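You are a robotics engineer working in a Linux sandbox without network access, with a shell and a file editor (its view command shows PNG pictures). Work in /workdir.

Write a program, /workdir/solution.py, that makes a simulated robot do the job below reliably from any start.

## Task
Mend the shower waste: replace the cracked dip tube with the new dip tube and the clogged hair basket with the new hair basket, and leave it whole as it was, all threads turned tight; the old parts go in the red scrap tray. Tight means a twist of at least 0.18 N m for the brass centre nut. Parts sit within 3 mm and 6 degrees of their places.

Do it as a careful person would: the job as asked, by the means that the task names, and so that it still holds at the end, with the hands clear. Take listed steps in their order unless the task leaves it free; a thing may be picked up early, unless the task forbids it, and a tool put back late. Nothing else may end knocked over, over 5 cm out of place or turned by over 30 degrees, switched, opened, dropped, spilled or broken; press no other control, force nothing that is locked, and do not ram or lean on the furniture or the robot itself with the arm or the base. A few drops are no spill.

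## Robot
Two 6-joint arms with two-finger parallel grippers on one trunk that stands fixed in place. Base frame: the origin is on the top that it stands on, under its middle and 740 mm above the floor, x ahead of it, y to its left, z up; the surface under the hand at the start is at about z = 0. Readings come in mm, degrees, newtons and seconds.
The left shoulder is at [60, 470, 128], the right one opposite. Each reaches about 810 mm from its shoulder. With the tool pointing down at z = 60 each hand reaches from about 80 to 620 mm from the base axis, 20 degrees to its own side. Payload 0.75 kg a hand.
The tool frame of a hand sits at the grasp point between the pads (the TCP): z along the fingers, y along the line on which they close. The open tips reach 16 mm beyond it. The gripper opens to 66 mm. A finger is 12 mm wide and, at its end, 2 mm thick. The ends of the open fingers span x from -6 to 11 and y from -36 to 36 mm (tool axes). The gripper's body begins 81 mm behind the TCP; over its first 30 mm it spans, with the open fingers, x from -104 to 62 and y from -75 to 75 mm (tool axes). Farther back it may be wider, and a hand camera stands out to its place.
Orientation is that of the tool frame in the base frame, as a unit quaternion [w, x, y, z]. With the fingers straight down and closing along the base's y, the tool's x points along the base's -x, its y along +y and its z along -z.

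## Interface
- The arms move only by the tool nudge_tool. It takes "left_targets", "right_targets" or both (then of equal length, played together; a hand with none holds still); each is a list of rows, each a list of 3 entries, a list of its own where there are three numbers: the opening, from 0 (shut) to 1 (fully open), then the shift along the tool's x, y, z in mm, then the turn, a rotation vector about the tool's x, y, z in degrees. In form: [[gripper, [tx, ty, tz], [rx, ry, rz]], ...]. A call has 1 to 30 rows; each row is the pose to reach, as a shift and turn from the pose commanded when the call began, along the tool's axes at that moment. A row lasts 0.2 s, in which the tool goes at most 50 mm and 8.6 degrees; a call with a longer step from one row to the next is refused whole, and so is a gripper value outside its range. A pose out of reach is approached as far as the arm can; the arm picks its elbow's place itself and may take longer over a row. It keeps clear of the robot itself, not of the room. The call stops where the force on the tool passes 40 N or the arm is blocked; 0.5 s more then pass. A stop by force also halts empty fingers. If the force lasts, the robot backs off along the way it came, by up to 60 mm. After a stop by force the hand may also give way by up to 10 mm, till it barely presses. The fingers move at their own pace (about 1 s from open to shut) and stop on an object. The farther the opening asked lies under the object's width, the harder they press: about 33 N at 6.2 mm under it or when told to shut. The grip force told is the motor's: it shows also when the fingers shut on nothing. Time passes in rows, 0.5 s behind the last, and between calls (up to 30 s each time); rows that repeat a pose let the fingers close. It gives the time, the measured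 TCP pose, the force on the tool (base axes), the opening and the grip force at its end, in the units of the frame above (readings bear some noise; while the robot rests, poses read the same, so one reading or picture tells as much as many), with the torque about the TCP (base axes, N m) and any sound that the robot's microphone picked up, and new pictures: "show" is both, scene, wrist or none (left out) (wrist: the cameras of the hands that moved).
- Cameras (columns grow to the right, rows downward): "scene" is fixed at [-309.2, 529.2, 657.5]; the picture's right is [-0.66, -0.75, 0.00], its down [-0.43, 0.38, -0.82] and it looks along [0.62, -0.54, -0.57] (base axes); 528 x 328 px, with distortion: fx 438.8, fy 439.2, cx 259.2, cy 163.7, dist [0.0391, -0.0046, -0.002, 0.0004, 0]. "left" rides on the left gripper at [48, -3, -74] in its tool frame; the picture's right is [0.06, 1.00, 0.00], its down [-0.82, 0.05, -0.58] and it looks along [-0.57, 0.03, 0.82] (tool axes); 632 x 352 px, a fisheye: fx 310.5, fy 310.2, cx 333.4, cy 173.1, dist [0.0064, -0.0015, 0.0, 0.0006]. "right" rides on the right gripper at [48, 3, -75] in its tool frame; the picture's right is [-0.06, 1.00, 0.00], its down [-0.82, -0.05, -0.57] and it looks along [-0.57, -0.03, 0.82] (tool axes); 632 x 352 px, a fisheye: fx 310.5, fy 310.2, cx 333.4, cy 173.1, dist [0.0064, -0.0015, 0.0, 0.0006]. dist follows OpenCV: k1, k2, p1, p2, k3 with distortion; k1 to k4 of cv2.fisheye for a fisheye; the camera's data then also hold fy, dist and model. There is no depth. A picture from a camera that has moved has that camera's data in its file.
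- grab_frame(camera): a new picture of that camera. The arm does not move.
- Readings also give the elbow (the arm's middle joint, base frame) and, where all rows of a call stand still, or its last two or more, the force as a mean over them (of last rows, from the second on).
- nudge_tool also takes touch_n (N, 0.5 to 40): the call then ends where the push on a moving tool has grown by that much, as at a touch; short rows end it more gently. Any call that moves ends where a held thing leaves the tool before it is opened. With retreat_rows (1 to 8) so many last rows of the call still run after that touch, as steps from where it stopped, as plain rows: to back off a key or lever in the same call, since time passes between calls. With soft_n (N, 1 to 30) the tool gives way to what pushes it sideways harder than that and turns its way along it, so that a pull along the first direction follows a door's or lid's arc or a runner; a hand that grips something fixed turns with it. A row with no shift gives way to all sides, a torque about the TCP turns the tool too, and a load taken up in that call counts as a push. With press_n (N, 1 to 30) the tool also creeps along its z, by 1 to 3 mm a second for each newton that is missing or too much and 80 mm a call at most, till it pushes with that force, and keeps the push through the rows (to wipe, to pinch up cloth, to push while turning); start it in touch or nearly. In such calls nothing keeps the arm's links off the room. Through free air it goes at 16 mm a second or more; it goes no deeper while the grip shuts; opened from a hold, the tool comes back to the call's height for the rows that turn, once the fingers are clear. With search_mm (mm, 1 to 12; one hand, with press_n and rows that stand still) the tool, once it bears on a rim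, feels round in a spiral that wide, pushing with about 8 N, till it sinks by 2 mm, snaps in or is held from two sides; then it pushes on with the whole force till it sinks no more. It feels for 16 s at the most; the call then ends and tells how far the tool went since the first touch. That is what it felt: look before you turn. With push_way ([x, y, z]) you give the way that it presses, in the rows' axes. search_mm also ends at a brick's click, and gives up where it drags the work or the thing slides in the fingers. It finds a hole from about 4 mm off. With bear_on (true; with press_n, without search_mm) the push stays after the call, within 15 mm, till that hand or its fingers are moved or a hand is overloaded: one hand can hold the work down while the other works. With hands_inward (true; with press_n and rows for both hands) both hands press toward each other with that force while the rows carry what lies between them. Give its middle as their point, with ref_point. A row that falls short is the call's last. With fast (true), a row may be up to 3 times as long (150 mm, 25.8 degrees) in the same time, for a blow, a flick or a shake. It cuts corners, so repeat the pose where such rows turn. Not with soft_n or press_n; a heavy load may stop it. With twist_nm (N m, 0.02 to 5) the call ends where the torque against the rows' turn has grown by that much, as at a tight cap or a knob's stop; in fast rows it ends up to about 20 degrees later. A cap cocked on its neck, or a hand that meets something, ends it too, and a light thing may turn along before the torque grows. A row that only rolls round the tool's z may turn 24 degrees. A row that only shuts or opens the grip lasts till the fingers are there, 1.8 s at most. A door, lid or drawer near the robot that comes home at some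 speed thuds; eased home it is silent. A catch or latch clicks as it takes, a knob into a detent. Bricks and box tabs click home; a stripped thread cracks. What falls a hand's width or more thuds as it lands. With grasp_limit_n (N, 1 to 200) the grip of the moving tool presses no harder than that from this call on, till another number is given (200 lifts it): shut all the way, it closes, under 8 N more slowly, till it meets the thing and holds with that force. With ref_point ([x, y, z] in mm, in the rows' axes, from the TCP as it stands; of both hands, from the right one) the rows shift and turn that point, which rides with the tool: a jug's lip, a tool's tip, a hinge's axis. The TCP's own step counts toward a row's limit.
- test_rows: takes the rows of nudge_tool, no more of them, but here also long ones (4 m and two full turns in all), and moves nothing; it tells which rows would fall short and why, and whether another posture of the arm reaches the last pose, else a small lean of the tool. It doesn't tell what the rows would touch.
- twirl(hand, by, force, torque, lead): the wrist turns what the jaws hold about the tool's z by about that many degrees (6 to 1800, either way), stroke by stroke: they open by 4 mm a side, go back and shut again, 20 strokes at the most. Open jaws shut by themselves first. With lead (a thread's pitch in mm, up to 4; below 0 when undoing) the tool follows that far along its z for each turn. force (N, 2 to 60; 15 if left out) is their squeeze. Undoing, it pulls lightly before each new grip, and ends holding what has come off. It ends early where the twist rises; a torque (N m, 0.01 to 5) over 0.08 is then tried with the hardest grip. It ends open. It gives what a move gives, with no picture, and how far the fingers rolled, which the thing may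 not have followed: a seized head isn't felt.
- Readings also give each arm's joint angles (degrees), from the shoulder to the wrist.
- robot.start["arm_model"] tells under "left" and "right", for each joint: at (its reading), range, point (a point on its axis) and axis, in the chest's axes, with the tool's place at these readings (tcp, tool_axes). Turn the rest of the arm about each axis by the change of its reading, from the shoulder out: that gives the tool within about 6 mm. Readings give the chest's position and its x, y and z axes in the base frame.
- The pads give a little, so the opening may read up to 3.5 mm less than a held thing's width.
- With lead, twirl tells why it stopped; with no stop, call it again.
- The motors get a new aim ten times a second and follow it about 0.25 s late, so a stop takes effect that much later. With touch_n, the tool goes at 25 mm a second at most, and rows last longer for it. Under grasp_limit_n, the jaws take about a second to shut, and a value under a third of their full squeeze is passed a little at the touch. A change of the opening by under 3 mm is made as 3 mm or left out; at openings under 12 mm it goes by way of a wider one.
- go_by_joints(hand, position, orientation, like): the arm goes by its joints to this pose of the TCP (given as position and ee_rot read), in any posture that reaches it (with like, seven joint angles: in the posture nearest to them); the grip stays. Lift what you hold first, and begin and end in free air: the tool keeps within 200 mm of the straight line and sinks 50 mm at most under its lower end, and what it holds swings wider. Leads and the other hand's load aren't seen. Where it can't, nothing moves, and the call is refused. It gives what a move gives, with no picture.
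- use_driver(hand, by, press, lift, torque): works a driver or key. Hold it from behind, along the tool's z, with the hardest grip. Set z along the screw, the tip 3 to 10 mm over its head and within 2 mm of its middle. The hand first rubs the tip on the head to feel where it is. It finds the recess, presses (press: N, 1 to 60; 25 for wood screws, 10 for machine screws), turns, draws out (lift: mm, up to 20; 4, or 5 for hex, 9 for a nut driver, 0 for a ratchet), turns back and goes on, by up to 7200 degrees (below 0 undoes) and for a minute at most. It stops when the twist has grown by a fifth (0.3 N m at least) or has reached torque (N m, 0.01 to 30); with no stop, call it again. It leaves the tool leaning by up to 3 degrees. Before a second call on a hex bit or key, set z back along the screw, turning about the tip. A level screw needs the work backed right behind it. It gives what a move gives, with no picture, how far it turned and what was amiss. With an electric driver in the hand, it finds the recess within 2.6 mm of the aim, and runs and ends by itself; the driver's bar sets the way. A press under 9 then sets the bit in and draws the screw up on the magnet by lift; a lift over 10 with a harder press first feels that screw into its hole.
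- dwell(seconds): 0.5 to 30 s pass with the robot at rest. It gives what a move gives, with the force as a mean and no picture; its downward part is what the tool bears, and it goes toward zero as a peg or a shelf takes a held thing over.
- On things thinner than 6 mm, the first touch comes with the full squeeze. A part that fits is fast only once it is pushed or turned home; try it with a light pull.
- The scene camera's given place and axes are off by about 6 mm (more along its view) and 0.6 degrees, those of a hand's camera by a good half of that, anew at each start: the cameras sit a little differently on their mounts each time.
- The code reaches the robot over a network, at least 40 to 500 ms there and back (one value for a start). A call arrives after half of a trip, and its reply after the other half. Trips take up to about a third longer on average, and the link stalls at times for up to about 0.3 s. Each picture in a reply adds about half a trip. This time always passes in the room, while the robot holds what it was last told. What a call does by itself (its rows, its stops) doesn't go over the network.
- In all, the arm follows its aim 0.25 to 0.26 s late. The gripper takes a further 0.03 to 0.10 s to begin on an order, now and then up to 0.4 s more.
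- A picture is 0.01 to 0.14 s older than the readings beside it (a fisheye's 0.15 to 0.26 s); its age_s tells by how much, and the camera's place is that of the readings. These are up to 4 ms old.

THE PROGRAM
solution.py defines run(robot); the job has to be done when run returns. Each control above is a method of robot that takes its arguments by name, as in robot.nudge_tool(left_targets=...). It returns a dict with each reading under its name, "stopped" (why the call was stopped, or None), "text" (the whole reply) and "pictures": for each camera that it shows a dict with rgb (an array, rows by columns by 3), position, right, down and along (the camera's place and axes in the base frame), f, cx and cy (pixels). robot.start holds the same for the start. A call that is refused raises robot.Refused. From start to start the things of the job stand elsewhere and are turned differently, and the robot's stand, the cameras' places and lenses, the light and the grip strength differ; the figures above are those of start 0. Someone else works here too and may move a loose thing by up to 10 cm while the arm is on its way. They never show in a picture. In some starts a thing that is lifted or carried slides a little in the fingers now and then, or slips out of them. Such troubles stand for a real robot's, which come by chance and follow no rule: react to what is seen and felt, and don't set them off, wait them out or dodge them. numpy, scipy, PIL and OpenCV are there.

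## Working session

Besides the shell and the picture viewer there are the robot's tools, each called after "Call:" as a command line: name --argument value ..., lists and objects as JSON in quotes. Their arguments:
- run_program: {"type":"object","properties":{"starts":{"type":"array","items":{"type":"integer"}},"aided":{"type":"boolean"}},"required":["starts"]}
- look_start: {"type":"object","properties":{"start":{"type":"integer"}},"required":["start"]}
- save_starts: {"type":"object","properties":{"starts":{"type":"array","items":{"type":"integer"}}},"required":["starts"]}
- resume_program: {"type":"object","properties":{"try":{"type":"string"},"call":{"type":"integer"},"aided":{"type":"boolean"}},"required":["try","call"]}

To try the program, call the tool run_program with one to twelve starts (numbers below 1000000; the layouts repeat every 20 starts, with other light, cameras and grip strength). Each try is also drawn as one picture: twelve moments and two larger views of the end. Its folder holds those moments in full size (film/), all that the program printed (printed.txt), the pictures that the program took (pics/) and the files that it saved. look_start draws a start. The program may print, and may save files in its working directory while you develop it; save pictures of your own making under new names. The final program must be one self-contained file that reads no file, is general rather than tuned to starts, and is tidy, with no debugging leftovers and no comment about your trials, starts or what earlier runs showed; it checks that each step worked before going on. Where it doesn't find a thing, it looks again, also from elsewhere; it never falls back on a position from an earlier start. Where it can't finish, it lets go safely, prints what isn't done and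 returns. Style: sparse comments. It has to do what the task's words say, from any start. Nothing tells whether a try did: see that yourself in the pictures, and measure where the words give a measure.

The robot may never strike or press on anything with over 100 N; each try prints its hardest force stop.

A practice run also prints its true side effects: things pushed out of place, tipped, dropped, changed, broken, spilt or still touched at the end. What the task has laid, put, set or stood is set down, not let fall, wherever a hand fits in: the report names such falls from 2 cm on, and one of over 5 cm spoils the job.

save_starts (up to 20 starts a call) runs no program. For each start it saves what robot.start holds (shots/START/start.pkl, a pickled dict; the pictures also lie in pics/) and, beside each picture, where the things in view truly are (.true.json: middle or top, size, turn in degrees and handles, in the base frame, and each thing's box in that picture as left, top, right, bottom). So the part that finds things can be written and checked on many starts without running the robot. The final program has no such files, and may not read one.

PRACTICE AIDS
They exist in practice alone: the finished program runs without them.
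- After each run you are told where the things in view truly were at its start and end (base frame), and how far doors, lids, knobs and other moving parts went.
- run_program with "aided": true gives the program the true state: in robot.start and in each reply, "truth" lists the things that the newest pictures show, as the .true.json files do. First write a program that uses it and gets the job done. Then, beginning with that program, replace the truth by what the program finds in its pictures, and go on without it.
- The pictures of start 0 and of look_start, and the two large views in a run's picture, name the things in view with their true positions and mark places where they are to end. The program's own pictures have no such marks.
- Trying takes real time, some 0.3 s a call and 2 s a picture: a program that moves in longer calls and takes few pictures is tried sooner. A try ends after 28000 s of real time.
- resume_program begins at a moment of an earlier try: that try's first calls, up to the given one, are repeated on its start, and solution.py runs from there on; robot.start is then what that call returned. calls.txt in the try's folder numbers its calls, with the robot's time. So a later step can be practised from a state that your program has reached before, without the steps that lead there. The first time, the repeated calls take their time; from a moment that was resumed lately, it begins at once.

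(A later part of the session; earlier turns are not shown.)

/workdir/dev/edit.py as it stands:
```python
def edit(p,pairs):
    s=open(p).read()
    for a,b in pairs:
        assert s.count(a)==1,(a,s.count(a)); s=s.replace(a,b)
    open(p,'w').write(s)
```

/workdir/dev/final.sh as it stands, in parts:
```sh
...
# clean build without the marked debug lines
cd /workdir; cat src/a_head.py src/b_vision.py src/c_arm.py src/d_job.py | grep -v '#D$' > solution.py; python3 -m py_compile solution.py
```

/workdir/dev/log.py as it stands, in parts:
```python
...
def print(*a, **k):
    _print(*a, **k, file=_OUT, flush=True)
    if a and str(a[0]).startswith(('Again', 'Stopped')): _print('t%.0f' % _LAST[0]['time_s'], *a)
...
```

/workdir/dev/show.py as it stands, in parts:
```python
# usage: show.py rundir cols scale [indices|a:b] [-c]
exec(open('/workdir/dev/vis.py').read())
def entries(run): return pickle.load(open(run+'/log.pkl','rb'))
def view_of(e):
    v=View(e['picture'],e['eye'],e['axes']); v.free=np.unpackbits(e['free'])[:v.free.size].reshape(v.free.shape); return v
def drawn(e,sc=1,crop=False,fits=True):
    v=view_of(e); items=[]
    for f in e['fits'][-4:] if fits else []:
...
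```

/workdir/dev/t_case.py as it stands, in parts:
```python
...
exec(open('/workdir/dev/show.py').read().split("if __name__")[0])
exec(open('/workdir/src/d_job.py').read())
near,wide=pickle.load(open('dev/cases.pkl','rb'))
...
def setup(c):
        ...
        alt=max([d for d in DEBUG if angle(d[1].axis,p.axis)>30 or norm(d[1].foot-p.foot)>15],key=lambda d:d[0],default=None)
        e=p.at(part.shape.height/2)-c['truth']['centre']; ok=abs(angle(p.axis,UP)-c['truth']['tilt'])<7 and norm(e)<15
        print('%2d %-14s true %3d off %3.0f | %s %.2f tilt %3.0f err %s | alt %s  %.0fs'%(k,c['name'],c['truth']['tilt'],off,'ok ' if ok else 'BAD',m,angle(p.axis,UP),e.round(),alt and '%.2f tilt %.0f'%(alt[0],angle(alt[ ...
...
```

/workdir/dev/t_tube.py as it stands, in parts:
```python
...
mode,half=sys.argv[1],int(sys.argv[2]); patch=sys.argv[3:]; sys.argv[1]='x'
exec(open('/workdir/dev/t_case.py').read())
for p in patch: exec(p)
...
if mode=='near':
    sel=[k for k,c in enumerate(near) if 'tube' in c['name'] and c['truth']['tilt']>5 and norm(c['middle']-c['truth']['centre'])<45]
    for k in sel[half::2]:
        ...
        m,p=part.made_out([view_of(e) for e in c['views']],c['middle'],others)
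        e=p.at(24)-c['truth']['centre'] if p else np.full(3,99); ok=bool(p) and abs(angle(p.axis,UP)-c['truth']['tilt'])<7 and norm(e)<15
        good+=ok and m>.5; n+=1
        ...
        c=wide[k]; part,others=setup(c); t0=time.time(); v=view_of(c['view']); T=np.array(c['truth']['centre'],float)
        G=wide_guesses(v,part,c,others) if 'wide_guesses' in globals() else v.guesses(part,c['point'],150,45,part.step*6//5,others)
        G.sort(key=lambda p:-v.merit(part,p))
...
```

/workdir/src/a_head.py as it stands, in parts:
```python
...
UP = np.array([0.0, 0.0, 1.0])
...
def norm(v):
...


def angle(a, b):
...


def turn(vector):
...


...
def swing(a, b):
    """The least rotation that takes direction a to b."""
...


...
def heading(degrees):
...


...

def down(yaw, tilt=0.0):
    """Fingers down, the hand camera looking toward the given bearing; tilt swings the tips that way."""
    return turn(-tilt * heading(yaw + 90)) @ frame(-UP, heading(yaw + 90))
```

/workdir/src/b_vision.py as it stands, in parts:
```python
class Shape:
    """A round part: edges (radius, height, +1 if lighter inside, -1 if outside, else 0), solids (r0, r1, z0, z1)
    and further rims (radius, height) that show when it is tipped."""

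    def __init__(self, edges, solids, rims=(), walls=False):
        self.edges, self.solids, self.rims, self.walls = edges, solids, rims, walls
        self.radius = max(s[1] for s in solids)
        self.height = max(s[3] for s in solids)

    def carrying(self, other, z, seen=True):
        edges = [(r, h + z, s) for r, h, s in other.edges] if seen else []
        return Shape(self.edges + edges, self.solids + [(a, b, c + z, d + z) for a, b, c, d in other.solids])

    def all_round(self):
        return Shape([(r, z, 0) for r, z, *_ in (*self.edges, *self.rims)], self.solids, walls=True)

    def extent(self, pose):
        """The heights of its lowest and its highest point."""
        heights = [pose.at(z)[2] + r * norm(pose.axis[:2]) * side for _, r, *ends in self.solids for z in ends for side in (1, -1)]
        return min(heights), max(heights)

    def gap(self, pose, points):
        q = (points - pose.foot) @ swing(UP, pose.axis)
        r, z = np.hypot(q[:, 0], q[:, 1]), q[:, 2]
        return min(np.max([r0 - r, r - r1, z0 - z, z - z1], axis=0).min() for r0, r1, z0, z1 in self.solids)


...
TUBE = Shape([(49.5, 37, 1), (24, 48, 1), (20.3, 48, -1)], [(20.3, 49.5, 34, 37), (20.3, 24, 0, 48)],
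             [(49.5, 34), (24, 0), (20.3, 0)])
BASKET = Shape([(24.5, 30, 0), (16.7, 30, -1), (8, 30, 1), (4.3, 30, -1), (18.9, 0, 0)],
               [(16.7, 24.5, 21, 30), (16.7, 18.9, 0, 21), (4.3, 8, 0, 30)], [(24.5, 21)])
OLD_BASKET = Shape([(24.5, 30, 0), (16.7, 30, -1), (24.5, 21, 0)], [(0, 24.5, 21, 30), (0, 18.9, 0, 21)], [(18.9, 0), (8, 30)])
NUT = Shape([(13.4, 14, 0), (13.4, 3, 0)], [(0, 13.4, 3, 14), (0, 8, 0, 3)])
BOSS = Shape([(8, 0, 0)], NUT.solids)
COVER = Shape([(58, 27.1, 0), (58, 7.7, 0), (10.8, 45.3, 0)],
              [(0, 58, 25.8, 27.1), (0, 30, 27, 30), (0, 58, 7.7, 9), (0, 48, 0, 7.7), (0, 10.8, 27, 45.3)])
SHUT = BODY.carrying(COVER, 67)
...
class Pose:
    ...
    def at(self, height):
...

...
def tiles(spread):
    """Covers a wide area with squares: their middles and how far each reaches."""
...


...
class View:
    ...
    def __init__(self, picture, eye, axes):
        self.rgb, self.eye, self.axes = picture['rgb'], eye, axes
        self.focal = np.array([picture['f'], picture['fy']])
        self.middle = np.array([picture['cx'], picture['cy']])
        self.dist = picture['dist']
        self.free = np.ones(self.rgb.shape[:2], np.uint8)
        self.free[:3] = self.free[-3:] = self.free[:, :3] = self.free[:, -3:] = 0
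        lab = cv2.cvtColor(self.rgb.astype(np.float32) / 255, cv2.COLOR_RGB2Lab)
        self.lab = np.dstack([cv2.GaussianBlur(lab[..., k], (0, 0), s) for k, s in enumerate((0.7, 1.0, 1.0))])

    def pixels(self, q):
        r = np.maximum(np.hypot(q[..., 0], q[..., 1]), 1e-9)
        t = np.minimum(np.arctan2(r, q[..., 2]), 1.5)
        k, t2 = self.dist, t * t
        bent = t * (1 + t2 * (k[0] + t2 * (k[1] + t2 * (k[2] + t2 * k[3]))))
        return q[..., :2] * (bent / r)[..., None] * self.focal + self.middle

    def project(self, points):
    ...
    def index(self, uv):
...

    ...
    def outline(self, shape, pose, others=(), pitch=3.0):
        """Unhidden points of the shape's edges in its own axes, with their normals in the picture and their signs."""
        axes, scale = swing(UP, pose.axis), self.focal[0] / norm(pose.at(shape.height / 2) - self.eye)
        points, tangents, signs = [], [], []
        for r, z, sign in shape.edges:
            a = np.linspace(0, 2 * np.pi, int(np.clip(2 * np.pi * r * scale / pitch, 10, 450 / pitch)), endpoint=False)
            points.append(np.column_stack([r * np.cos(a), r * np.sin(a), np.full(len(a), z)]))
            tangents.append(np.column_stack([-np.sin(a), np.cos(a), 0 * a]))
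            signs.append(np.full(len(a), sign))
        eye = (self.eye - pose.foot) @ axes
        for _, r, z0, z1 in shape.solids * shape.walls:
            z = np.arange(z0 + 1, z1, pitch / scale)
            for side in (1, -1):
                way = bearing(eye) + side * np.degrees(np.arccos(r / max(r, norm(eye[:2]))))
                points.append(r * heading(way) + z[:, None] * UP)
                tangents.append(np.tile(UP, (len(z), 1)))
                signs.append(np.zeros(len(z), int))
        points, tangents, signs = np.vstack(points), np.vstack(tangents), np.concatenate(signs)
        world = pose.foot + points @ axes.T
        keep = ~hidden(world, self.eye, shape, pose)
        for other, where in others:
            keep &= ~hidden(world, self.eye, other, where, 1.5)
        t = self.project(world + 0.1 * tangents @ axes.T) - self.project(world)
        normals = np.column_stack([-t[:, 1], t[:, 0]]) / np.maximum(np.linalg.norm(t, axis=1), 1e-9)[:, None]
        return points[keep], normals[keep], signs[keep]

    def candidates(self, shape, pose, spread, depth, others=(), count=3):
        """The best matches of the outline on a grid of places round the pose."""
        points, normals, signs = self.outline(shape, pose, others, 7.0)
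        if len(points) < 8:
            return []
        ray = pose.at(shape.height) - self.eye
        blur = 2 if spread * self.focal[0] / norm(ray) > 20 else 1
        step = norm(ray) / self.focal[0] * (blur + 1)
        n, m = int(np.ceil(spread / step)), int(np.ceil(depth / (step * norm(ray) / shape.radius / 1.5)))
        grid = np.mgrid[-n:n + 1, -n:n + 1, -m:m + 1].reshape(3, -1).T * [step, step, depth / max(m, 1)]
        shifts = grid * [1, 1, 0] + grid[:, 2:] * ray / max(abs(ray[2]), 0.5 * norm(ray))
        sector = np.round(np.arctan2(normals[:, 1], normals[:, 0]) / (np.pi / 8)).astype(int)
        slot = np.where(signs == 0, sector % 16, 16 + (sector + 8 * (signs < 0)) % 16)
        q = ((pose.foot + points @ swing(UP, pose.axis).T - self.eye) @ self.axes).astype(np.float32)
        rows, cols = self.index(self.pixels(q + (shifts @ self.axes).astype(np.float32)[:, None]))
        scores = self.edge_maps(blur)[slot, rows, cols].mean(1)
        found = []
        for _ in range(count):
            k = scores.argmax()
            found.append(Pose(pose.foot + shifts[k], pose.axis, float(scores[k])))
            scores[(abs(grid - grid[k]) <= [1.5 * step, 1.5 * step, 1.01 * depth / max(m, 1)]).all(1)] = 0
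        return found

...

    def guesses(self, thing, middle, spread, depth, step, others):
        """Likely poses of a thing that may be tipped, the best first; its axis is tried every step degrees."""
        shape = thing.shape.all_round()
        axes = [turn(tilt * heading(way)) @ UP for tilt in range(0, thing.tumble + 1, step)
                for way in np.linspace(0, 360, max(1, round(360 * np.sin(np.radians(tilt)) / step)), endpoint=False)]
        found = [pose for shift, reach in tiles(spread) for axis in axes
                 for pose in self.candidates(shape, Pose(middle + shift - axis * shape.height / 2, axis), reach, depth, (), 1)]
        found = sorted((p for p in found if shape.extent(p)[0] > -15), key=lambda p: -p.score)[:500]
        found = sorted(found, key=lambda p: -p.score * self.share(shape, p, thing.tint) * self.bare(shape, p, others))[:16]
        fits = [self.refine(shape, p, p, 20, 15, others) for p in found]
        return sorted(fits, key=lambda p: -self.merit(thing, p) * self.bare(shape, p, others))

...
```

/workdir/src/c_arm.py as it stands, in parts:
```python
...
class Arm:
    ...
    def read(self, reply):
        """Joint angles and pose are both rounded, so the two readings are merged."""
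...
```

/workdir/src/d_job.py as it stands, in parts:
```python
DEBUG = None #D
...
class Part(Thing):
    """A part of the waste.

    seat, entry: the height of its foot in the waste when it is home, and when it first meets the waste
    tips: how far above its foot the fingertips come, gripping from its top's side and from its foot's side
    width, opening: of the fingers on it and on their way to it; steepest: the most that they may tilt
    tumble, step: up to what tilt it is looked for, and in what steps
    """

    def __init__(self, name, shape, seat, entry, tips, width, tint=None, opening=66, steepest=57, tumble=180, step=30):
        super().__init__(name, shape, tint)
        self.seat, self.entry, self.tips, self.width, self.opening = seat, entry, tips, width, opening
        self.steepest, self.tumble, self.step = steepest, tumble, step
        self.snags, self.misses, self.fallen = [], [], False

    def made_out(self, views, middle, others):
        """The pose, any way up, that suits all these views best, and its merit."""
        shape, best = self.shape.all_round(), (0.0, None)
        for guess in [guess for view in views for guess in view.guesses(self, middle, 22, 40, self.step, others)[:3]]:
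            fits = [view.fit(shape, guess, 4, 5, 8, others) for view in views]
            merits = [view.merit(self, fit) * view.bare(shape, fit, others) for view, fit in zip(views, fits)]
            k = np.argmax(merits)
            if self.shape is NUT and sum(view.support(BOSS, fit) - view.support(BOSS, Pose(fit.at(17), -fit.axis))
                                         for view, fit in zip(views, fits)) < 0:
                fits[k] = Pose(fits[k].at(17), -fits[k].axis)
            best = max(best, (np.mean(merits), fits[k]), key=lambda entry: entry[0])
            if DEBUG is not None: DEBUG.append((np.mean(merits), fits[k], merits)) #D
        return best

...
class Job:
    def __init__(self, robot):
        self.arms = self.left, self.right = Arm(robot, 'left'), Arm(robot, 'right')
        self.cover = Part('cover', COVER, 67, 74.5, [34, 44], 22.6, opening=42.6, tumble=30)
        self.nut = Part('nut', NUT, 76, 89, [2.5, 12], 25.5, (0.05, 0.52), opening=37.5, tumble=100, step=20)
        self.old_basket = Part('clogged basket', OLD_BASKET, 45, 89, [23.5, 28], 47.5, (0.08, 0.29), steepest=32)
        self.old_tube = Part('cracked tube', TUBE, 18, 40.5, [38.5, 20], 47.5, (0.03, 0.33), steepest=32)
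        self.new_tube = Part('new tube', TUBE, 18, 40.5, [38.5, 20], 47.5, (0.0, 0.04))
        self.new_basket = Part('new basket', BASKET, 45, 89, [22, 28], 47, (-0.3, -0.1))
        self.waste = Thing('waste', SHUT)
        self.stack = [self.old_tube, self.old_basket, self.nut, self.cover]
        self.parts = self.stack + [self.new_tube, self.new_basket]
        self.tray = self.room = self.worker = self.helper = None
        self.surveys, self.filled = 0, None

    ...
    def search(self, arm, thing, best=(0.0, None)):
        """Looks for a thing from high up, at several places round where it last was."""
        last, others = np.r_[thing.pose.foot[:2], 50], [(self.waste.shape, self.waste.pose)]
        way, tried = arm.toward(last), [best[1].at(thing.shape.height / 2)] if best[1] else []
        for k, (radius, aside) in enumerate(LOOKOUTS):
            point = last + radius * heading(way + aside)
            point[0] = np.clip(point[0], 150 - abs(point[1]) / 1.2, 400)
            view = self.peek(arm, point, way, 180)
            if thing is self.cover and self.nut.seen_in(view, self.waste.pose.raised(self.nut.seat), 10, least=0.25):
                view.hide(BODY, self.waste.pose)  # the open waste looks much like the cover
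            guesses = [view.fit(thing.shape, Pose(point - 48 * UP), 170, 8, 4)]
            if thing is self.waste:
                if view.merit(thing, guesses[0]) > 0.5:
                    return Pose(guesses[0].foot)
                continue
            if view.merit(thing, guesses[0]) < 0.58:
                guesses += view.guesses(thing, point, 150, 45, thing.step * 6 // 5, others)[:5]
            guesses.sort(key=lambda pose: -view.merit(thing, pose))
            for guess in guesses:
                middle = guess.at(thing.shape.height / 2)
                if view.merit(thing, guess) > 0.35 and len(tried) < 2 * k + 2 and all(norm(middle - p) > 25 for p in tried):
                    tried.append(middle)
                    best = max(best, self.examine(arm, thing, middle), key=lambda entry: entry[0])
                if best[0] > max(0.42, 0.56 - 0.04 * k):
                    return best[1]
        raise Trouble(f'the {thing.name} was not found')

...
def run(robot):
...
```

```bash
cat /tmp/bash_jobs.1000/bcffa6100bcb/rc 2>/dev/null; cat /tmp/n0.txt /tmp/n1.txt /tmp/w0.txt /tmp/w1.txt; cd /workdir; cmp solution.py old/final_047.py && echo clean
```

```text
0
  3 039_23  cracked tube true 180 z 24 off   9 | ok  0.70 41s
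  7 039_25  cracked tube true  20 z 92 off   9 | ok  0.68 41s
  9 039_29  cracked tube true 180 z 28 off   9 | ok  0.72 40s
 12 039_30  new tube     true  26 z 52 off   9 | ok  0.69 37s
 55 042_10  new tube     true  52 z 33 off  22 | BAD 0.34 29s
 59 042_11  new tube     true 180 z 24 off  35 | ok  0.73 32s
 68 042_11  new tube     true  52 z 33 off  38 | ok  0.33 35s
 77 042_14  new tube     true  52 z 37 off  33 | ok  0.32 29s
 83 042_14  new tube     true  39 z 37 off   6 | ok  0.58 26s
131 046_62  cracked tube true 180 z 28 off   4 | ok  0.73 24s
133 046_63  new tube     true  52 z 33 off   9 | ok  0.66 35s
155 046_69  new tube     true  52 z 33 off  15 | ok  0.32 33s
168 046_75  cracked tube true 180 z 28 off  16 | ok  0.69 31s
173 046_75  new tube     true  52 z 33 off  10 | ok  0.59 17s
181 048_60  cracked tube true  52 z 37 off  20 | BAD 0.22 23s
207 048_80  new tube     true  51 z 33 off  30 | ok  0.26 33s
250 048_93  new tube     true 163 z 39 off  23 | ok  0.56 29s
11 of 17 535s
  4 039_23  new tube     true  10 z 36 off   9 | ok  0.68 33s
  8 039_27  new tube     true  21 z 92 off   9 | ok  0.39 30s
 11 039_30  cracked tube true 166 z 29 off   9 | ok  0.65 41s
 54 042_10  new tube     true 178 z 25 off   9 | ok  0.71 27s
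 56 042_10  new tube     true  52 z 33 off  10 | ok  0.46 30s
 60 042_11  new tube     true  52 z 33 off  14 | ok  0.47 34s
 76 042_14  new tube     true  52 z 37 off   8 | BAD 0.33 28s
 82 042_14  new tube     true  52 z 37 off  38 | ok  0.44 26s
130 046_62  cracked tube true 180 z 24 off   6 | ok  0.72 25s
132 046_63  new tube     true 156 z 37 off   2 | ok  0.66 35s
154 046_69  new tube     true 180 z 24 off   4 | ok  0.67 28s
159 046_69  new tube     true  52 z 33 off  21 | ok  0.55 34s
169 046_75  cracked tube true 180 z 28 off   8 | ok  0.72 31s
177 046_78  cracked tube true  51 z 37 off  37 | ok  0.68 30s
206 048_80  new tube     true 161 z 31 off   8 | ok  0.66 34s
236 048_87  new tube     true  56 z 40 off   9 | ok  0.54 29s
252 048_93  new tube     true  52 z 33 off  10 | ok  0.60 29s
12 of 17 524s
 24 039_23  new tube     tilt  10 r 163 z 36 d  43 free 1 | 0.83* 0.57* 0.50  0.50* 0.48* | 32s
 48 039_27  new tube     tilt  21 r  25 z 92 d  11 free 1 | 0.39* 0.38* 0.38  0.37  0.36  | 30s
 70 039_30  new tube     tilt  26 r 295 z 52 d  65 free 1 | 0.83* 0.82* 0.82* 0.82* 0.59* | 30s
104 042_11  new tube     tilt  52 r 316 z 33 d  26 free 1 | 0.41  0.40  0.31  0.31  0.29* | 36s
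108 042_14  new tube     tilt  39 r 172 z 37 d  14 free 1 | 0.60* 0.41  0.40  0.38  0.37  | 32s
155 046_69  new tube     tilt  52 r 312 z 33 d  25 free 1 | 0.62  0.35* 0.34* 0.33* 0.32* | 35s
170 046_78  cracked tube tilt  51 r 273 z 37 d 124 free 1 | 0.38  0.35  0.34  0.32  0.32  | 33s
189 048_80  new tube     tilt 161 r 163 z 31 d  96 free 0 | 0.47  0.47  0.47  0.47  0.38  | 36s
202 048_87  new tube     tilt  56 r 201 z 40 d   1 free 1 | 0.37  0.36  0.36  0.36  0.35  | 33s
4 of 9 297s
 40 039_25  cracked tube tilt  20 r  27 z 92 d  62 free 1 | 0.45  0.43  0.40  0.40  0.39  | 34s
 68 039_30  cracked tube tilt 166 r 181 z 29 d  93 free 1 | 0.71* 0.34* 0.32* 0.30* 0.27  | 32s
102 042_10  new tube     tilt  52 r 203 z 33 d  36 free 1 | 0.49* 0.44* 0.44* 0.37  0.33* | 34s
107 042_14  new tube     tilt  52 r 191 z 37 d  44 free 1 | 0.46  0.39  0.39  0.39  0.39  | 33s
136 046_63  new tube     tilt 156 r 168 z 37 d  43 free 1 | 0.71* 0.71* 0.71* 0.71* 0.56* | 36s
166 046_75  new tube     tilt  52 r 146 z 33 d  22 free 1 | 0.43  0.33  0.32  0.32  0.29  | 31s
174 048_60  cracked tube tilt  52 r 216 z 37 d  46 free 1 | 0.40  0.31* 0.29  0.28  0.28  | 31s
190 048_80  new tube     tilt  51 r 340 z 33 d  27 free 1 | 0.50* 0.50* 0.47  0.46  0.33  | 37s
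213 048_93  new tube     tilt 163 r 175 z 39 d 133 free 0 | 0.45  0.45  0.42  0.42  0.40  | 32s
4 of 9 300s
clean
```

```bash
cd /workdir && python3 - <<'E'
exec(open('dev/edit.py').read())
edit('src/a_head.py',[('''def down(yaw, tilt=0.0):''','''def directions(tilts, step):
    """Axes at these tilts from upright, all round, about step degrees apart."""
    return [turn(tilt * heading(way)) @ UP for tilt in tilts
            for way in np.linspace(0, 360, max(1, round(360 * np.sin(np.radians(tilt)) / step)), endpoint=False)]


def down(yaw, tilt=0.0):''')])
edit('src/b_vision.py',[
('''solids (r0, r1, z0, z1)
    and further rims (radius, height) that show when it is tipped."""

    def __init__(self, edges, solids, rims=(), walls=False):
        self.edges, self.solids, self.rims, self.walls = edges, solids, rims, walls
''','''solids (r0, r1, z0, z1),
    further rims (radius, height) that show when it is tipped, and the directions in which its axis may come to lie."""

    def __init__(self, edges, solids, rims=(), rests=(), walls=False):
        self.edges, self.solids, self.rims, self.rests, self.walls = edges, solids, rims, rests, walls
'''),
('''             [(49.5, 34), (24, 0), (20.3, 0)])''','''             [(49.5, 34), (24, 0), (20.3, 0)], directions((0, 12, 24, 38, 53, 158, 168, 180), 10))'''),
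('''(4.3, 8, 0, 30)], [(24.5, 21)])''','''(4.3, 8, 0, 30)], [(24.5, 21)], directions(range(0, 181, 25), 25))'''),
('''OLD_BASKET = Shape([(24.5, 30, 0), (16.7, 30, -1), (24.5, 21, 0)], [(0, 24.5, 21, 30), (0, 18.9, 0, 21)], [(18.9, 0), (8, 30)])''',
'''OLD_BASKET = Shape([(24.5, 30, 0), (16.7, 30, -1), (24.5, 21, 0)], [(0, 24.5, 21, 30), (0, 18.9, 0, 21)],
                   [(18.9, 0), (8, 30)], BASKET.rests)'''),
('''[(0, 13.4, 3, 14), (0, 8, 0, 3)])''','''[(0, 13.4, 3, 14), (0, 8, 0, 3)], (), directions(range(0, 91, 30), 20))'''),
('''(0, 10.8, 27, 45.3)])''','''(0, 10.8, 27, 45.3)],
              (), directions((0, 13, 26), 13))'''),
('''    def guesses(self, thing, middle, spread, depth, step, others):
        """Likely poses of a thing that may be tipped, the best first; its axis is tried every step degrees."""
        shape = thing.shape.all_round()
        axes = [turn(tilt * heading(way)) @ UP for tilt in range(0, thing.tumble + 1, step)
                for way in np.linspace(0, 360, max(1, round(360 * np.sin(np.radians(tilt)) / step)), endpoint=False)]
        found = [pose for shift, reach in tiles(spread) for axis in axes
''','''    def guesses(self, thing, middle, spread, depth, others):
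        """Likely poses of a thing that may be tipped, the best first."""
        shape = thing.shape.all_round()
        found = [pose for shift, reach in tiles(spread) for axis in thing.shape.rests
'''),
])
edit('src/d_job.py',[
('''    tumble, step: up to what tilt it is looked for, and in what steps
''',''),
(''', opening=66, steepest=57, tumble=180, step=30):''',''', opening=66, steepest=57):'''),
('''        self.seat, self.entry, self.tips, self.width, self.opening = seat, entry, tips, width, opening
        self.steepest, self.tumble, self.step = steepest, tumble, step
''','''        self.seat, self.entry, self.tips = seat, entry, tips
        self.width, self.opening, self.steepest = width, opening, steepest
'''),
('22, 40, self.step, others)','22, 40, others)'),
('opening=42.6, tumble=30)','opening=42.6)'),
('opening=37.5, tumble=100, step=20)','opening=37.5)'),
('150, 45, thing.step * 6 // 5, others)','150, 45, others)'),
])
edit('dev/t_tube.py',[("150,45,part.step*6//5,others)","150,45,others)"),("c['truth']['tilt']>5 and norm(c['middle']","5<c['truth']['tilt']<175 and norm(c['middle']")])
edit('dev/t_case.py',[("150,45,part.step*6//5,others)","150,45,others)")])
E
cat > /tmp/prof.py <<'E'
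import sys; sys.argv=['x','x']
exec(open('/workdir/dev/t_case.py').read())
print([len(s.rests) for s in (TUBE,BASKET,NUT,COVER)])
import cProfile,pstats
c=near[181]; part,others=setup(c); DEBUG=[]
cProfile.run("r=part.made_out([view_of(e) for e in c['views']],c['middle'],others)",'/tmp/p.out')
print(r[0],angle(r[1].axis,UP),[(round(d[0],2),round(angle(d[1].axis,UP))) for d in DEBUG])
pstats.Stats('/tmp/p.out').sort_stats('tottime').print_stats(8)
E
python3 /tmp/prof.py
```

```text
[95, 66, 44, 19]
0.5498957577924842 52.172012282728936 [(np.float64(0.55), 52), (np.float64(0.54), 52), (np.float64(0.55), 52), (np.float64(0.55), 52), (np.float64(0.27), 54), (np.float64(0.24), 23), (np.float64(0.55), 52), (np.float64(0.31), 46), (np.float64(0.23), 54)]
Wed Dec 30 21:51:38 2026    /tmp/p.out

         2750011 function calls (2747554 primitive calls) in 51.616 seconds

   Ordered by: internal time
   List reduced from 182 to 8 due to restriction <8>

   ncalls  tottime  percall  cumtime  percall filename:lineno(function)
     8631   29.778    0.003   29.778    0.003 <string>:191(pixels)
      312   12.787    0.041   48.211    0.155 <string>:254(candidates)
    40907    1.606    0.000    1.606    0.000 {method 'reduce' of 'numpy.ufunc' objects}
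     1445    1.511    0.001    3.650    0.003 <string>:201(index)
    36239    0.916    0.000    0.916    0.000 {method 'astype' of 'numpy.ndarray' objects}
     2723    0.456    0.000    1.311    0.000 <string>:141(hidden)
       30    0.331    0.011    1.274    0.042 <string>:212(edge_maps)
```

```bash
cd /workdir && grep -n 'focal\|\.middle\b' src/b_vision.py | cut -c1-140; python3 - <<'E'
exec(open('dev/edit.py').read())
edit('src/b_vision.py',[
('''        self.focal = np.array([picture['f'], picture['fy']])
        self.middle = np.array([picture['cx'], picture['cy']])
        self.dist = picture['dist']
''','''        self.fx, self.fy, self.cx, self.cy = (float(picture[k]) for k in ('f', 'fy', 'cx', 'cy'))
        self.dist = [float(k) for k in picture['dist']]
'''),
('''        r = np.maximum(np.hypot(q[..., 0], q[..., 1]), 1e-9)
        t = np.minimum(np.arctan2(r, q[..., 2]), 1.5)
        k, t2 = self.dist, t * t
        bent = t * (1 + t2 * (k[0] + t2 * (k[1] + t2 * (k[2] + t2 * k[3]))))
        return q[..., :2] * (bent / r)[..., None] * self.focal + self.middle
''','''        x, y, z = np.moveaxis(q, -1, 0).copy()
        r = np.sqrt(x * x + y * y) + 1e-9
        t = np.minimum(np.arctan2(r, z), 1.5)
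        k, t2 = self.dist, t * t
        scale = t * (1 + t2 * (k[0] + t2 * (k[1] + t2 * (k[2] + t2 * k[3])))) / r
        return np.stack([x * scale * self.fx + self.cx, y * scale * self.fy + self.cy], axis=-1)
'''),
])
s=open('src/b_vision.py').read().replace('self.focal[0]','self.fx'); open('src/b_vision.py','w').write(s)
E
grep -n 'focal' src/*.py dev/show.py dev/log.py dev/t_case.py; python3 /tmp/prof.py
```

```text
114:        self.focal = np.array([picture['f'], picture['fy']])
115:        self.middle = np.array([picture['cx'], picture['cy']])
127:        return q[..., :2] * (bent / r)[..., None] * self.focal + self.middle
161:        axes, scale = swing(UP, pose.axis), self.focal[0] / norm(pose.at(shape.height / 2) - self.eye)
191:        blur = 2 if spread * self.focal[0] / norm(ray) > 20 else 1
192:        step = norm(ray) / self.focal[0] * (blur + 1)
[95, 66, 44, 19]
0.5498957577924837 52.17201228272763 [(np.float64(0.55), 52), (np.float64(0.54), 52), (np.float64(0.55), 52), (np.float64(0.55), 52), (np.float64(0.27), 54), (np.float64(0.24), 23), (np.float64(0.55), 52), (np.float64(0.31), 46), (np.float64(0.23), 54)]
Wed Dec 30 21:52:20 2026    /tmp/p.out

         3072355 function calls (3069443 primitive calls) in 29.682 seconds

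   Ordered by: internal time
   List reduced from 185 to 8 due to restriction <8>

   ncalls  tottime  percall  cumtime  percall filename:lineno(function)
      312   12.219    0.039   25.987    0.083 <string>:254(candidates)
     8631    6.421    0.001    9.564    0.001 <string>:190(pixels)
    16397    1.803    0.000    1.803    0.000 {method 'copy' of 'numpy.ndarray' objects}
    40907    1.605    0.000    1.605    0.000 {method 'reduce' of 'numpy.ufunc' objects}
    36239    0.956    0.000    0.956    0.000 {method 'astype' of 'numpy.ndarray' objects}
     1445    0.831    0.001    2.271    0.002 <string>:201(index)
```

```bash
cd /workdir && python3 - <<'E'
exec(open('dev/edit.py').read())
edit('src/b_vision.py',[
("x, y, z = np.moveaxis(q, -1, 0).copy()","x, y, z = np.moveaxis(q, -1, 0)"),
('''        q = ((pose.foot + points @ swing(UP, pose.axis).T - self.eye) @ self.axes).astype(np.float32)
        rows, cols = self.index(self.pixels(q + (shifts @ self.axes).astype(np.float32)[:, None]))
''','''        arms = pose.foot + points @ swing(UP, pose.axis).T - self.eye
        q, dq = ((self.axes.T @ v.T).astype(np.float32) for v in (arms, shifts))
        rows, cols = self.index(self.pixels(np.moveaxis(q[:, None] + dq[..., None], 0, -1)))
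''')])
E
python3 /tmp/prof.py | head -14
export OMP_NUM_THREADS=1 OPENBLAS_NUM_THREADS=1
(python3 dev/t_tube.py wide 0 > /tmp/w0.txt 2>&1) &
python3 dev/t_tube.py wide 1 > /tmp/w1.txt 2>&1; wait; cat /tmp/w0.txt /tmp/w1.txt
```

```text
[95, 66, 44, 19]
0.5498957577924837 52.17201228272763 [(np.float64(0.55), 52), (np.float64(0.54), 52), (np.float64(0.55), 52), (np.float64(0.55), 52), (np.float64(0.27), 54), (np.float64(0.24), 23), (np.float64(0.55), 52), (np.float64(0.31), 46), (np.float64(0.23), 54)]
Wed Dec 30 21:52:51 2026    /tmp/p.out

         3071836 function calls (3068924 primitive calls) in 20.989 seconds

   Ordered by: internal time
   List reduced from 186 to 8 due to restriction <8>

   ncalls  tottime  percall  cumtime  percall filename:lineno(function)
     8631    6.193    0.001    7.407    0.001 <string>:190(pixels)
      312    5.501    0.018   17.150    0.055 <string>:254(candidates)
    40907    1.678    0.000    1.678    0.000 {method 'reduce' of 'numpy.ufunc' objects}
 24 039_23  new tube     tilt  10 r 163 z 36 d  43 free 1 | 0.83* 0.83* 0.83* 0.83* 0.83* | 33s
 48 039_27  new tube     tilt  21 r  25 z 92 d  11 free 1 | 0.67* 0.67* 0.67* 0.67* 0.45* | 31s
 70 039_30  new tube     tilt  26 r 295 z 52 d  65 free 1 | 0.83* 0.82* 0.82* 0.82* 0.82* | 28s
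104 042_11  new tube     tilt  52 r 316 z 33 d  26 free 1 | 0.54* 0.54* 0.54* 0.54* 0.47* | 32s
108 042_14  new tube     tilt  39 r 172 z 37 d  14 free 1 | 0.60* 0.54  0.40  0.37  0.34  | 30s
155 046_69  new tube     tilt  52 r 312 z 33 d  25 free 1 | 0.56* 0.56* 0.47* 0.38* 0.30  | 39s
170 046_78  cracked tube tilt  51 r 273 z 37 d 124 free 1 | 0.65* 0.65* 0.42  0.42  0.36* | 33s
189 048_80  new tube     tilt 161 r 163 z 31 d  96 free 0 | 0.48  0.47  0.47  0.47  0.47  | 34s
202 048_87  new tube     tilt  56 r 201 z 40 d   1 free 1 | 0.62* 0.62* 0.37  0.35  0.35  | 36s
8 of 9 297s
 40 039_25  cracked tube tilt  20 r  27 z 92 d  62 free 1 | 0.59* 0.59* 0.59* 0.59* 0.59* | 31s
 68 039_30  cracked tube tilt 166 r 181 z 29 d  93 free 1 | 0.71* 0.71* 0.71* 0.71* 0.71* | 36s
102 042_10  new tube     tilt  52 r 203 z 33 d  36 free 1 | 0.70* 0.70* 0.70* 0.70* 0.49* | 32s
107 042_14  new tube     tilt  52 r 191 z 37 d  44 free 1 | 0.65* 0.65* 0.64* 0.64* 0.42* | 31s
136 046_63  new tube     tilt 156 r 168 z 37 d  43 free 1 | 0.71* 0.71* 0.71* 0.71* 0.71* | 36s
166 046_75  new tube     tilt  52 r 146 z 33 d  22 free 1 | 0.56* 0.56* 0.56* 0.55* 0.55* | 31s
174 048_60  cracked tube tilt  52 r 216 z 37 d  46 free 1 | 0.59* 0.39  0.29  0.28  0.28  | 30s
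190 048_80  new tube     tilt  51 r 340 z 33 d  27 free 1 | 0.63* 0.63* 0.63* 0.63* 0.63* | 38s
213 048_93  new tube     tilt 163 r 175 z 39 d 133 free 0 | 0.45  0.45  0.45  0.45  0.45  | 33s
8 of 9 298s
```

```bash
cd /workdir && python3 - <<'E'
exec(open('dev/edit.py').read())
s=open('dev/t_tube.py').read()
s=s.replace("'tube' in c['name'] and 5<c['truth']['tilt']<175 and norm(c['middle']","5<c['truth']['tilt']<(175 if 'tube' in c['name'] else 181) and norm(c['middle']").replace("e=p.at(24)-","e=p.at(part.shape.height/2)-")
open('dev/t_tube.py','w').write(s)
E
export OMP_NUM_THREADS=1 OPENBLAS_NUM_THREADS=1
(timeout 560 python3 dev/t_tube.py near 0 > /tmp/n0.txt 2>&1) &
timeout 560 python3 dev/t_tube.py near 1 > /tmp/n1.txt 2>&1; wait; sort -k3,4 /tmp/n0.txt /tmp/n1.txt
```

```text
105 042_4   clogged basket true  24 z 78 off   6 | ok  0.79 10s
107 042_5   clogged basket true  48 z 28 off   8 | ok  0.77 11s
109 042_9   new basket   true  77 z 23 off   9 | ok  0.66 11s
112 042_9   new basket   true  77 z 22 off  17 | ok  0.68 12s
 18 041_1   nut          true  90 z 13 off  26 | BAD 0.15 1s
 19 041_1   nut          true 180 z  7 off  12 | BAD 0.60 4s
 43 041_7   nut          true 180 z  7 off   7 | ok  0.76 5s
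 44 041_7   nut          true 180 z  7 off   7 | ok  0.76 5s
 46 041_9   nut          true  90 z 68 off  23 | ok  0.68 4s
 50 041_9   nut          true  90 z 68 off  11 | ok  0.68 5s
 51 042_0   nut          true  48 z 66 off  11 | BAD 0.67 6s
 52 042_1   nut          true 180 z  7 off  15 | ok  0.73 4s
 88 042_2   nut          true  90 z 68 off  28 | ok  0.61 5s
 92 042_2   nut          true 180 z  7 off  11 | ok  0.64 4s
 93 042_2   nut          true  90 z 13 off  12 | ok  0.75 4s
 95 042_3   nut          true  64 z 67 off   2 | BAD 0.71 5s
 98 042_3   nut          true  90 z 14 off  10 | ok  0.71 4s
100 042_3   nut          true 180 z  7 off   8 | ok  0.77 4s
101 042_3   nut          true 180 z  7 off   6 | ok  0.75 4s
103 042_3   nut          true  90 z 14 off   6 | ok  0.69 4s
  0 039_20  clogged basket true  25 z 79 off   9 | ok  0.75 12s
  6 039_25  clogged basket true  77 z 27 off   9 | ok  0.69 10s
 10 039_30  clogged basket true  77 z 23 off   9 | ok  0.63 8s
 86 042_17  cover        true 180 z 23 off   8 | BAD 0.33 6s
138 046_64  cover        true 180 z 23 off  10 | BAD 0.35 7s
198 048_65  cover        true  26 z 41 off  11 | ok  0.56 8s
  7 039_25  cracked tube true  20 z 92 off   9 | ok  0.68 43s
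 11 039_30  cracked tube true 166 z 29 off   9 | ok  0.65 45s
177 046_78  cracked tube true  51 z 37 off  37 | ok  0.68 29s
181 048_60  cracked tube true  52 z 37 off  20 | ok  0.55 24s
  2 039_21  new basket   true  24 z 79 off   9 | ok  0.79 15s
 13 039_30  new basket   true  19 z 24 off   9 | ok  0.78 11s
 72 042_11  new basket   true  77 z 26 off   5 | ok  0.59 13s
 73 042_11  new basket   true  77 z 26 off  36 | ok  0.59 13s
 84 042_14  new basket   true  77 z 23 off  16 | ok  0.68 12s
  4 039_23  new tube     true  10 z 36 off   9 | ok  0.68 34s
  8 039_27  new tube     true  21 z 92 off   9 | ok  0.64 32s
 12 039_30  new tube     true  26 z 52 off   9 | ok  0.69 36s
 55 042_10  new tube     true  52 z 33 off  22 | ok  0.65 33s
 56 042_10  new tube     true  52 z 33 off  10 | ok  0.68 31s
 60 042_11  new tube     true  52 z 33 off  14 | ok  0.55 34s
 68 042_11  new tube     true  52 z 33 off  38 | ok  0.56 35s
 76 042_14  new tube     true  52 z 37 off   8 | ok  0.62 29s
 77 042_14  new tube     true  52 z 37 off  33 | ok  0.64 29s
 82 042_14  new tube     true  52 z 37 off  38 | ok  0.65 32s
 83 042_14  new tube     true  39 z 37 off   6 | ok  0.58 29s
132 046_63  new tube     true 156 z 37 off   2 | ok  0.66 42s
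133 046_63  new tube     true  52 z 33 off   9 | ok  0.66 39s
155 046_69  new tube     true  52 z 33 off  15 | ok  0.56 40s
159 046_69  new tube     true  52 z 33 off  21 | ok  0.55 41s
173 046_75  new tube     true  52 z 33 off  10 | ok  0.59 18s
206 048_80  new tube     true 161 z 31 off   8 | ok  0.66 37s
207 048_80  new tube     true  51 z 33 off  30 | ok  0.60 34s
236 048_87  new tube     true  56 z 40 off   9 | ok  0.61 28s
250 048_93  new tube     true 163 z 39 off  23 | ok  0.62 29s
252 048_93  new tube     true  52 z 33 off  10 | ok  0.60 28s
  1 039_21  nut          true  90 z 14 off   9 | ok  0.67 3s
  5 039_24  nut          true 119 z 69 off   9 | ok  0.72 6s
117 046_60  nut          true  68 z 87 off  17 | ok  0.63 5s
192 048_65  nut          true  90 z 14 off  14 | ok  0.78 3s
228 048_83  nut          true  90 z 67 off   7 | ok  0.72 5s
229 048_83  nut          true  90 z 68 off  24 | ok  0.75 5s
258 048_99  nut          true  90 z 68 off  12 | ok  0.73 5s
27 of 31 556s
30 of 32 532s
```

```bash
cd /workdir && export OMP_NUM_THREADS=1; for k in 18 19 51 95; do python3 dev/t_case.py near $k,$k | head -1; done; echo old; mkdir -p /tmp/o && rm -rf /tmp/o/* && cp -r dev /tmp/o/dev && cp -r old/src_047 /tmp/o/src && cd /tmp/o && sed -i 's#/workdir/#/tmp/o/#g' dev/t_case.py dev/show.py dev/vis.py && for k in 18 19 51 95; do python3 dev/t_case.py near $k,$k | head -1; done
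```

```text
18 nut            true  90 off  26 | BAD 0.15 tilt 120 err [ 12. -16.  34.] | alt None  1s
19 nut            true 180 off  12 | BAD 0.60 tilt 156 err [15.  5. -7.] | alt 0.45 tilt 153  3s
51 nut            true  48 off  11 | BAD 0.67 tilt 133 err [ 9. -3.  2.] | alt 0.67 tilt 47  6s
95 nut            true  64 off   2 | BAD 0.71 tilt 115 err [-1.  2.  2.] | alt 0.45 tilt 35  5s
old
18 nut            true  90 off  26 | ok  0.59 tilt  88 err [11.  1. -3.] | alt 0.39 tilt 138  3s
19 nut            true 180 off  12 | ok  0.73 tilt 178 err [11.  4. -0.] | alt 0.47 tilt 147  4s
51 nut            true  48 off  11 | BAD 0.67 tilt 133 err [ 9. -3.  2.] | alt 0.67 tilt 47  10s
95 nut            true  64 off   2 | BAD 0.71 tilt 115 err [-1.  2.  2.] | alt 0.45 tilt 154  10sTraceback (most recent call last):
  File "/workdir/dev/t_case.py", line 20, in <module>
    print('%2d %-14s true %3d off %3.0f | %s %.2f tilt %3.0f err %s | alt %s  %.0fs'%(k,c['name'],c['truth']['tilt'],off,'ok ' if ok else 'BAD',m,angle(p.axis,UP),e.round(),alt and '%.2f tilt %.0f'%(alt[0],angle(alt[1].axis,UP)),time.time()-t0),flush=True)
    ~~~~~^^^^^^^^^^^^^^^^^^^^^^^^^^^^^^^^^^^^^^^^^^^^^^^^^^^^^^^^^^^^^^^^^^^^^^^^^^^^^^^^^^^^^^^^^^^^^^^^^^^^^^^^^^^^^^^^^^^^^^^^^^^^^^^^^^^^^^^^^^^^^^^^^^^^^^^^^^^^^^^^^^^^^^^^^^^^^^^^^^^^^^^^^^^^^^^^^^^^^^^^^^^^^^^^^^^^^^^^^^^^^^^^^^^^^^^^^^^^^^^^^^^^^^^
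BrokenPipeError: [Errno 32] Broken pipe
Exception ignored on flushing sys.stdout:
BrokenPipeError: [Errno 32] Broken pipe
Traceback (most recent call last):
  File "/workdir/dev/t_case.py", line 20, in <module>
    print('%2d %-14s true %3d off %3.0f | %s %.2f tilt %3.0f err %s | alt %s  %.0fs'%(k,c['name'],c['truth']['tilt'],off,'ok ' if ok else 'BAD',m,angle(p.axis,UP),e.round(),alt and '%.2f tilt %.0f'%(alt[0],angle(alt[1].axis,UP)),time.time()-t0),flush=True)
    ~~~~~^^^^^^^^^^^^^^^^^^^^^^^^^^^^^^^^^^^^^^^^^^^^^^^^^^^^^^^^^^^^^^^^^^^^^^^^^^^^^^^^^^^^^^^^^^^^^^^^^^^^^^^^^^^^^^^^^^^^^^^^^^^^^^^^^^^^^^^^^^^^^^^^^^^^^^^^^^^^^^^^^^^^^^^^^^^^^^^^^^^^^^^^^^^^^^^^^^^^^^^^^^^^^^^^^^^^^^^^^^^^^^^^^^^^^^^^^^^^^^^^^^^^^^^
BrokenPipeError: [Errno 32] Broken pipe
Exception ignored on flushing sys.stdout:
BrokenPipeError: [Errno 32] Broken pipe
Traceback (most recent call last):
  File "/workdir/dev/t_case.py", line 20, in <module>
    print('%2d %-14s true %3d off %3.0f | %s %.2f tilt %3.0f err %s | alt %s  %.0fs'%(k,c['name'],c['truth']['tilt'],off,'ok ' if ok else 'BAD',m,angle(p.axis,UP),e.round(),alt and '%.2f tilt %.0f'%(alt[0],angle(alt[1].axis,UP)),time.time()-t0),flush=True)
    ~~~~~^^^^^^^^^^^^^^^^^^^^^^^^^^^^^^^^^^^^^^^^^^^^^^^^^^^^^^^^^^^^^^^^^^^^^^^^^^^^^^^^^^^^^^^^^^^^^^^^^^^^^^^^^^^^^^^^^^^^^^^^^^^^^^^^^^^^^^^^^^^^^^^^^^^^^^^^^^^^^^^^^^^^^^^^^^^^^^^^^^^^^^^^^^^^^^^^^^^^^^^^^^^^^^^^^^^^^^^^^^^^^^^^^^^^^^^^^^^^^^^^^^^^^^^
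BrokenPipeError: [Errno 32] Broken pipe
Exception ignored on flushing sys.stdout:
BrokenPipeError: [Errno 32] Broken pipe
Traceback (most recent call last):
  File "/workdir/dev/t_case.py", line 20, in <module>
    print('%2d %-14s true %3d off %3.0f | %s %.2f tilt %3.0f err %s | alt %s  %.0fs'%(k,c['name'],c['truth']['tilt'],off,'ok ' if ok else 'BAD',m,angle(p.axis,UP),e.round(),alt and '%.2f tilt %.0f'%(alt[0],angle(alt[1].axis,UP)),time.time()-t0),flush=True)
    ~~~~~^^^^^^^^^^^^^^^^^^^^^^^^^^^^^^^^^^^^^^^^^^^^^^^^^^^^^^^^^^^^^^^^^^^^^^^^^^^^^^^^^^^^^^^^^^^^^^^^^^^^^^^^^^^^^^^^^^^^^^^^^^^^^^^^^^^^^^^^^^^^^^^^^^^^^^^^^^^^^^^^^^^^^^^^^^^^^^^^^^^^^^^^^^^^^^^^^^^^^^^^^^^^^^^^^^^^^^^^^^^^^^^^^^^^^^^^^^^^^^^^^^^^^^^
BrokenPipeError: [Errno 32] Broken pipe
Exception ignored on flushing sys.stdout:
BrokenPipeError: [Errno 32] Broken pipe
Traceback (most recent call last):
  File "/tmp/o/dev/t_case.py", line 20, in <module>
    print('%2d %-14s true %3d off %3.0f | %s %.2f tilt %3.0f err %s | alt %s  %.0fs'%(k,c['name'],c['truth']['tilt'],off,'ok ' if ok else 'BAD',m,angle(p.axis,UP),e.round(),alt and '%.2f tilt %.0f'%(alt[0],angle(alt[1].axis,UP)),time.time()-t0),flush=True)
    ~~~~~^^^^^^^^^^^^^^^^^^^^^^^^^^^^^^^^^^^^^^^^^^^^^^^^^^^^^^^^^^^^^^^^^^^^^^^^^^^^^^^^^^^^^^^^^^^^^^^^^^^^^^^^^^^^^^^^^^^^^^^^^^^^^^^^^^^^^^^^^^^^^^^^^^^^^^^^^^^^^^^^^^^^^^^^^^^^^^^^^^^^^^^^^^^^^^^^^^^^^^^^^^^^^^^^^^^^^^^^^^^^^^^^^^^^^^^^^^^^^^^^^^^^^^^
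BrokenPipeError: [Errno 32] Broken pipe
Exception ignored on flushing sys.stdout:
BrokenPipeError: [Errno 32] Broken pipe
Traceback (most recent call last):
  File "/tmp/o/dev/t_case.py", line 20, in <module>
    print('%2d %-14s true %3d off %3.0f | %s %.2f tilt %3.0f err %s | alt %s  %.0fs'%(k,c['name'],c['truth']['tilt'],off,'ok ' if ok else 'BAD',m,angle(p.axis,UP),e.round(),alt and '%.2f tilt %.0f'%(alt[0],angle(alt[1].axis,UP)),time.time()-t0),flush=True)
    ~~~~~^^^^^^^^^^^^^^^^^^^^^^^^^^^^^^^^^^^^^^^^^^^^^^^^^^^^^^^^^^^^^^^^^^^^^^^^^^^^^^^^^^^^^^^^^^^^^^^^^^^^^^^^^^^^^^^^^^^^^^^^^^^^^^^^^^^^^^^^^^^^^^^^^^^^^^^^^^^^^^^^^^^^^^^^^^^^^^^^^^^^^^^^^^^^^^^^^^^^^^^^^^^^^^^^^^^^^^^^^^^^^^^^^^^^^^^^^^^^^^^^^^^^^^^
BrokenPipeError: [Errno 32] Broken pipe
Exception ignored on flushing sys.stdout:
BrokenPipeError: [Errno 32] Broken pipe
Traceback (most recent call last):
  File "/tmp/o/dev/t_case.py", line 20, in <module>
    print('%2d %-14s true %3d off %3.0f | %s %.2f tilt %3.0f err %s | alt %s  %.0fs'%(k,c['name'],c['truth']['tilt'],off,'ok ' if ok else 'BAD',m,angle(p.axis,UP),e.round(),alt and '%.2f tilt %.0f'%(alt[0],angle(alt[1].axis,UP)),time.time()-t0),flush=True)
    ~~~~~^^^^^^^^^^^^^^^^^^^^^^^^^^^^^^^^^^^^^^^^^^^^^^^^^^^^^^^^^^^^^^^^^^^^^^^^^^^^^^^^^^^^^^^^^^^^^^^^^^^^^^^^^^^^^^^^^^^^^^^^^^^^^^^^^^^^^^^^^^^^^^^^^^^^^^^^^^^^^^^^^^^^^^^^^^^^^^^^^^^^^^^^^^^^^^^^^^^^^^^^^^^^^^^^^^^^^^^^^^^^^^^^^^^^^^^^^^^^^^^^^^^^^^^
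BrokenPipeError: [Errno 32] Broken pipe
Exception ignored on flushing sys.stdout:
BrokenPipeError: [Errno 32] Broken pipe
Traceback (most recent call last):
  File "/tmp/o/dev/t_case.py", line 20, in <module>
    print('%2d %-14s true %3d off %3.0f | %s %.2f tilt %3.0f err %s | alt %s  %.0fs'%(k,c['name'],c['truth']['tilt'],off,'ok ' if ok else 'BAD',m,angle(p.axis,UP),e.round(),alt and '%.2f tilt %.0f'%(alt[0],angle(alt[1].axis,UP)),time.time()-t0),flush=True)
    ~~~~~^^^^^^^^^^^^^^^^^^^^^^^^^^^^^^^^^^^^^^^^^^^^^^^^^^^^^^^^^^^^^^^^^^^^^^^^^^^^^^^^^^^^^^^^^^^^^^^^^^^^^^^^^^^^^^^^^^^^^^^^^^^^^^^^^^^^^^^^^^^^^^^^^^^^^^^^^^^^^^^^^^^^^^^^^^^^^^^^^^^^^^^^^^^^^^^^^^^^^^^^^^^^^^^^^^^^^^^^^^^^^^^^^^^^^^^^^^^^^^^^^^^^^^^
BrokenPipeError: [Errno 32] Broken pipe
Exception ignored on flushing sys.stdout:
BrokenPipeError: [Errno 32] Broken pipe
```

```bash
cd /workdir && python3 - <<'E'
exec(open('dev/edit.py').read())
edit('src/b_vision.py',[("directions(range(0, 91, 30), 20)","directions(range(0, 101, 20), 20)"),("directions(range(0, 181, 25), 25)","directions((0, 25, 50, 75, 100, 130, 155, 180), 25)")])
E
export OMP_NUM_THREADS=1; python3 dev/t_case.py near 18,19,1,5,46,88,109,6,2 2>&1 | cut -c1-140
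echo "_SLIP.update(per=1,p=0.5)" >/tmp/extra.py; dev/mk.sh src/d_job.py dev/log.py dev/slip.py /tmp/extra.py; rm -rf old/src_050; cp -r src old/src_050
```

```text
18 nut            true  90 off  26 | ok  0.59 tilt  88 err [11.  1. -3.] | alt 0.39 tilt 138  2s
19 nut            true 180 off  12 | ok  0.73 tilt 178 err [11.  4. -0.] | alt 0.47 tilt 147  4s
 1 nut            true  90 off   9 | ok  0.63 tilt  91 err [ 5.  4. -7.] | alt 0.38 tilt 138  3s
 5 nut            true 119 off   9 | ok  0.72 tilt 119 err [-5.  1.  1.] | alt 0.50 tilt 155  6s
46 nut            true  90 off  23 | ok  0.68 tilt  89 err [ 0. -4.  0.] | alt 0.44 tilt 137  5s
88 nut            true  90 off  28 | ok  0.61 tilt  87 err [ 1. -1. -3.] | alt 0.41 tilt 153  6s
109 new basket     true  77 off   9 | ok  0.66 tilt  76 err [ 2. -1. -1.] | alt 0.33 tilt 103  11s
 6 clogged basket true  77 off   9 | ok  0.69 tilt  77 err [6. 3. 0.] | alt 0.27 tilt 155  10s
 2 new basket     true  24 off   9 | ok  0.79 tilt  24 err [ 7.  3. -0.] | alt 0.35 tilt 159  12s
```

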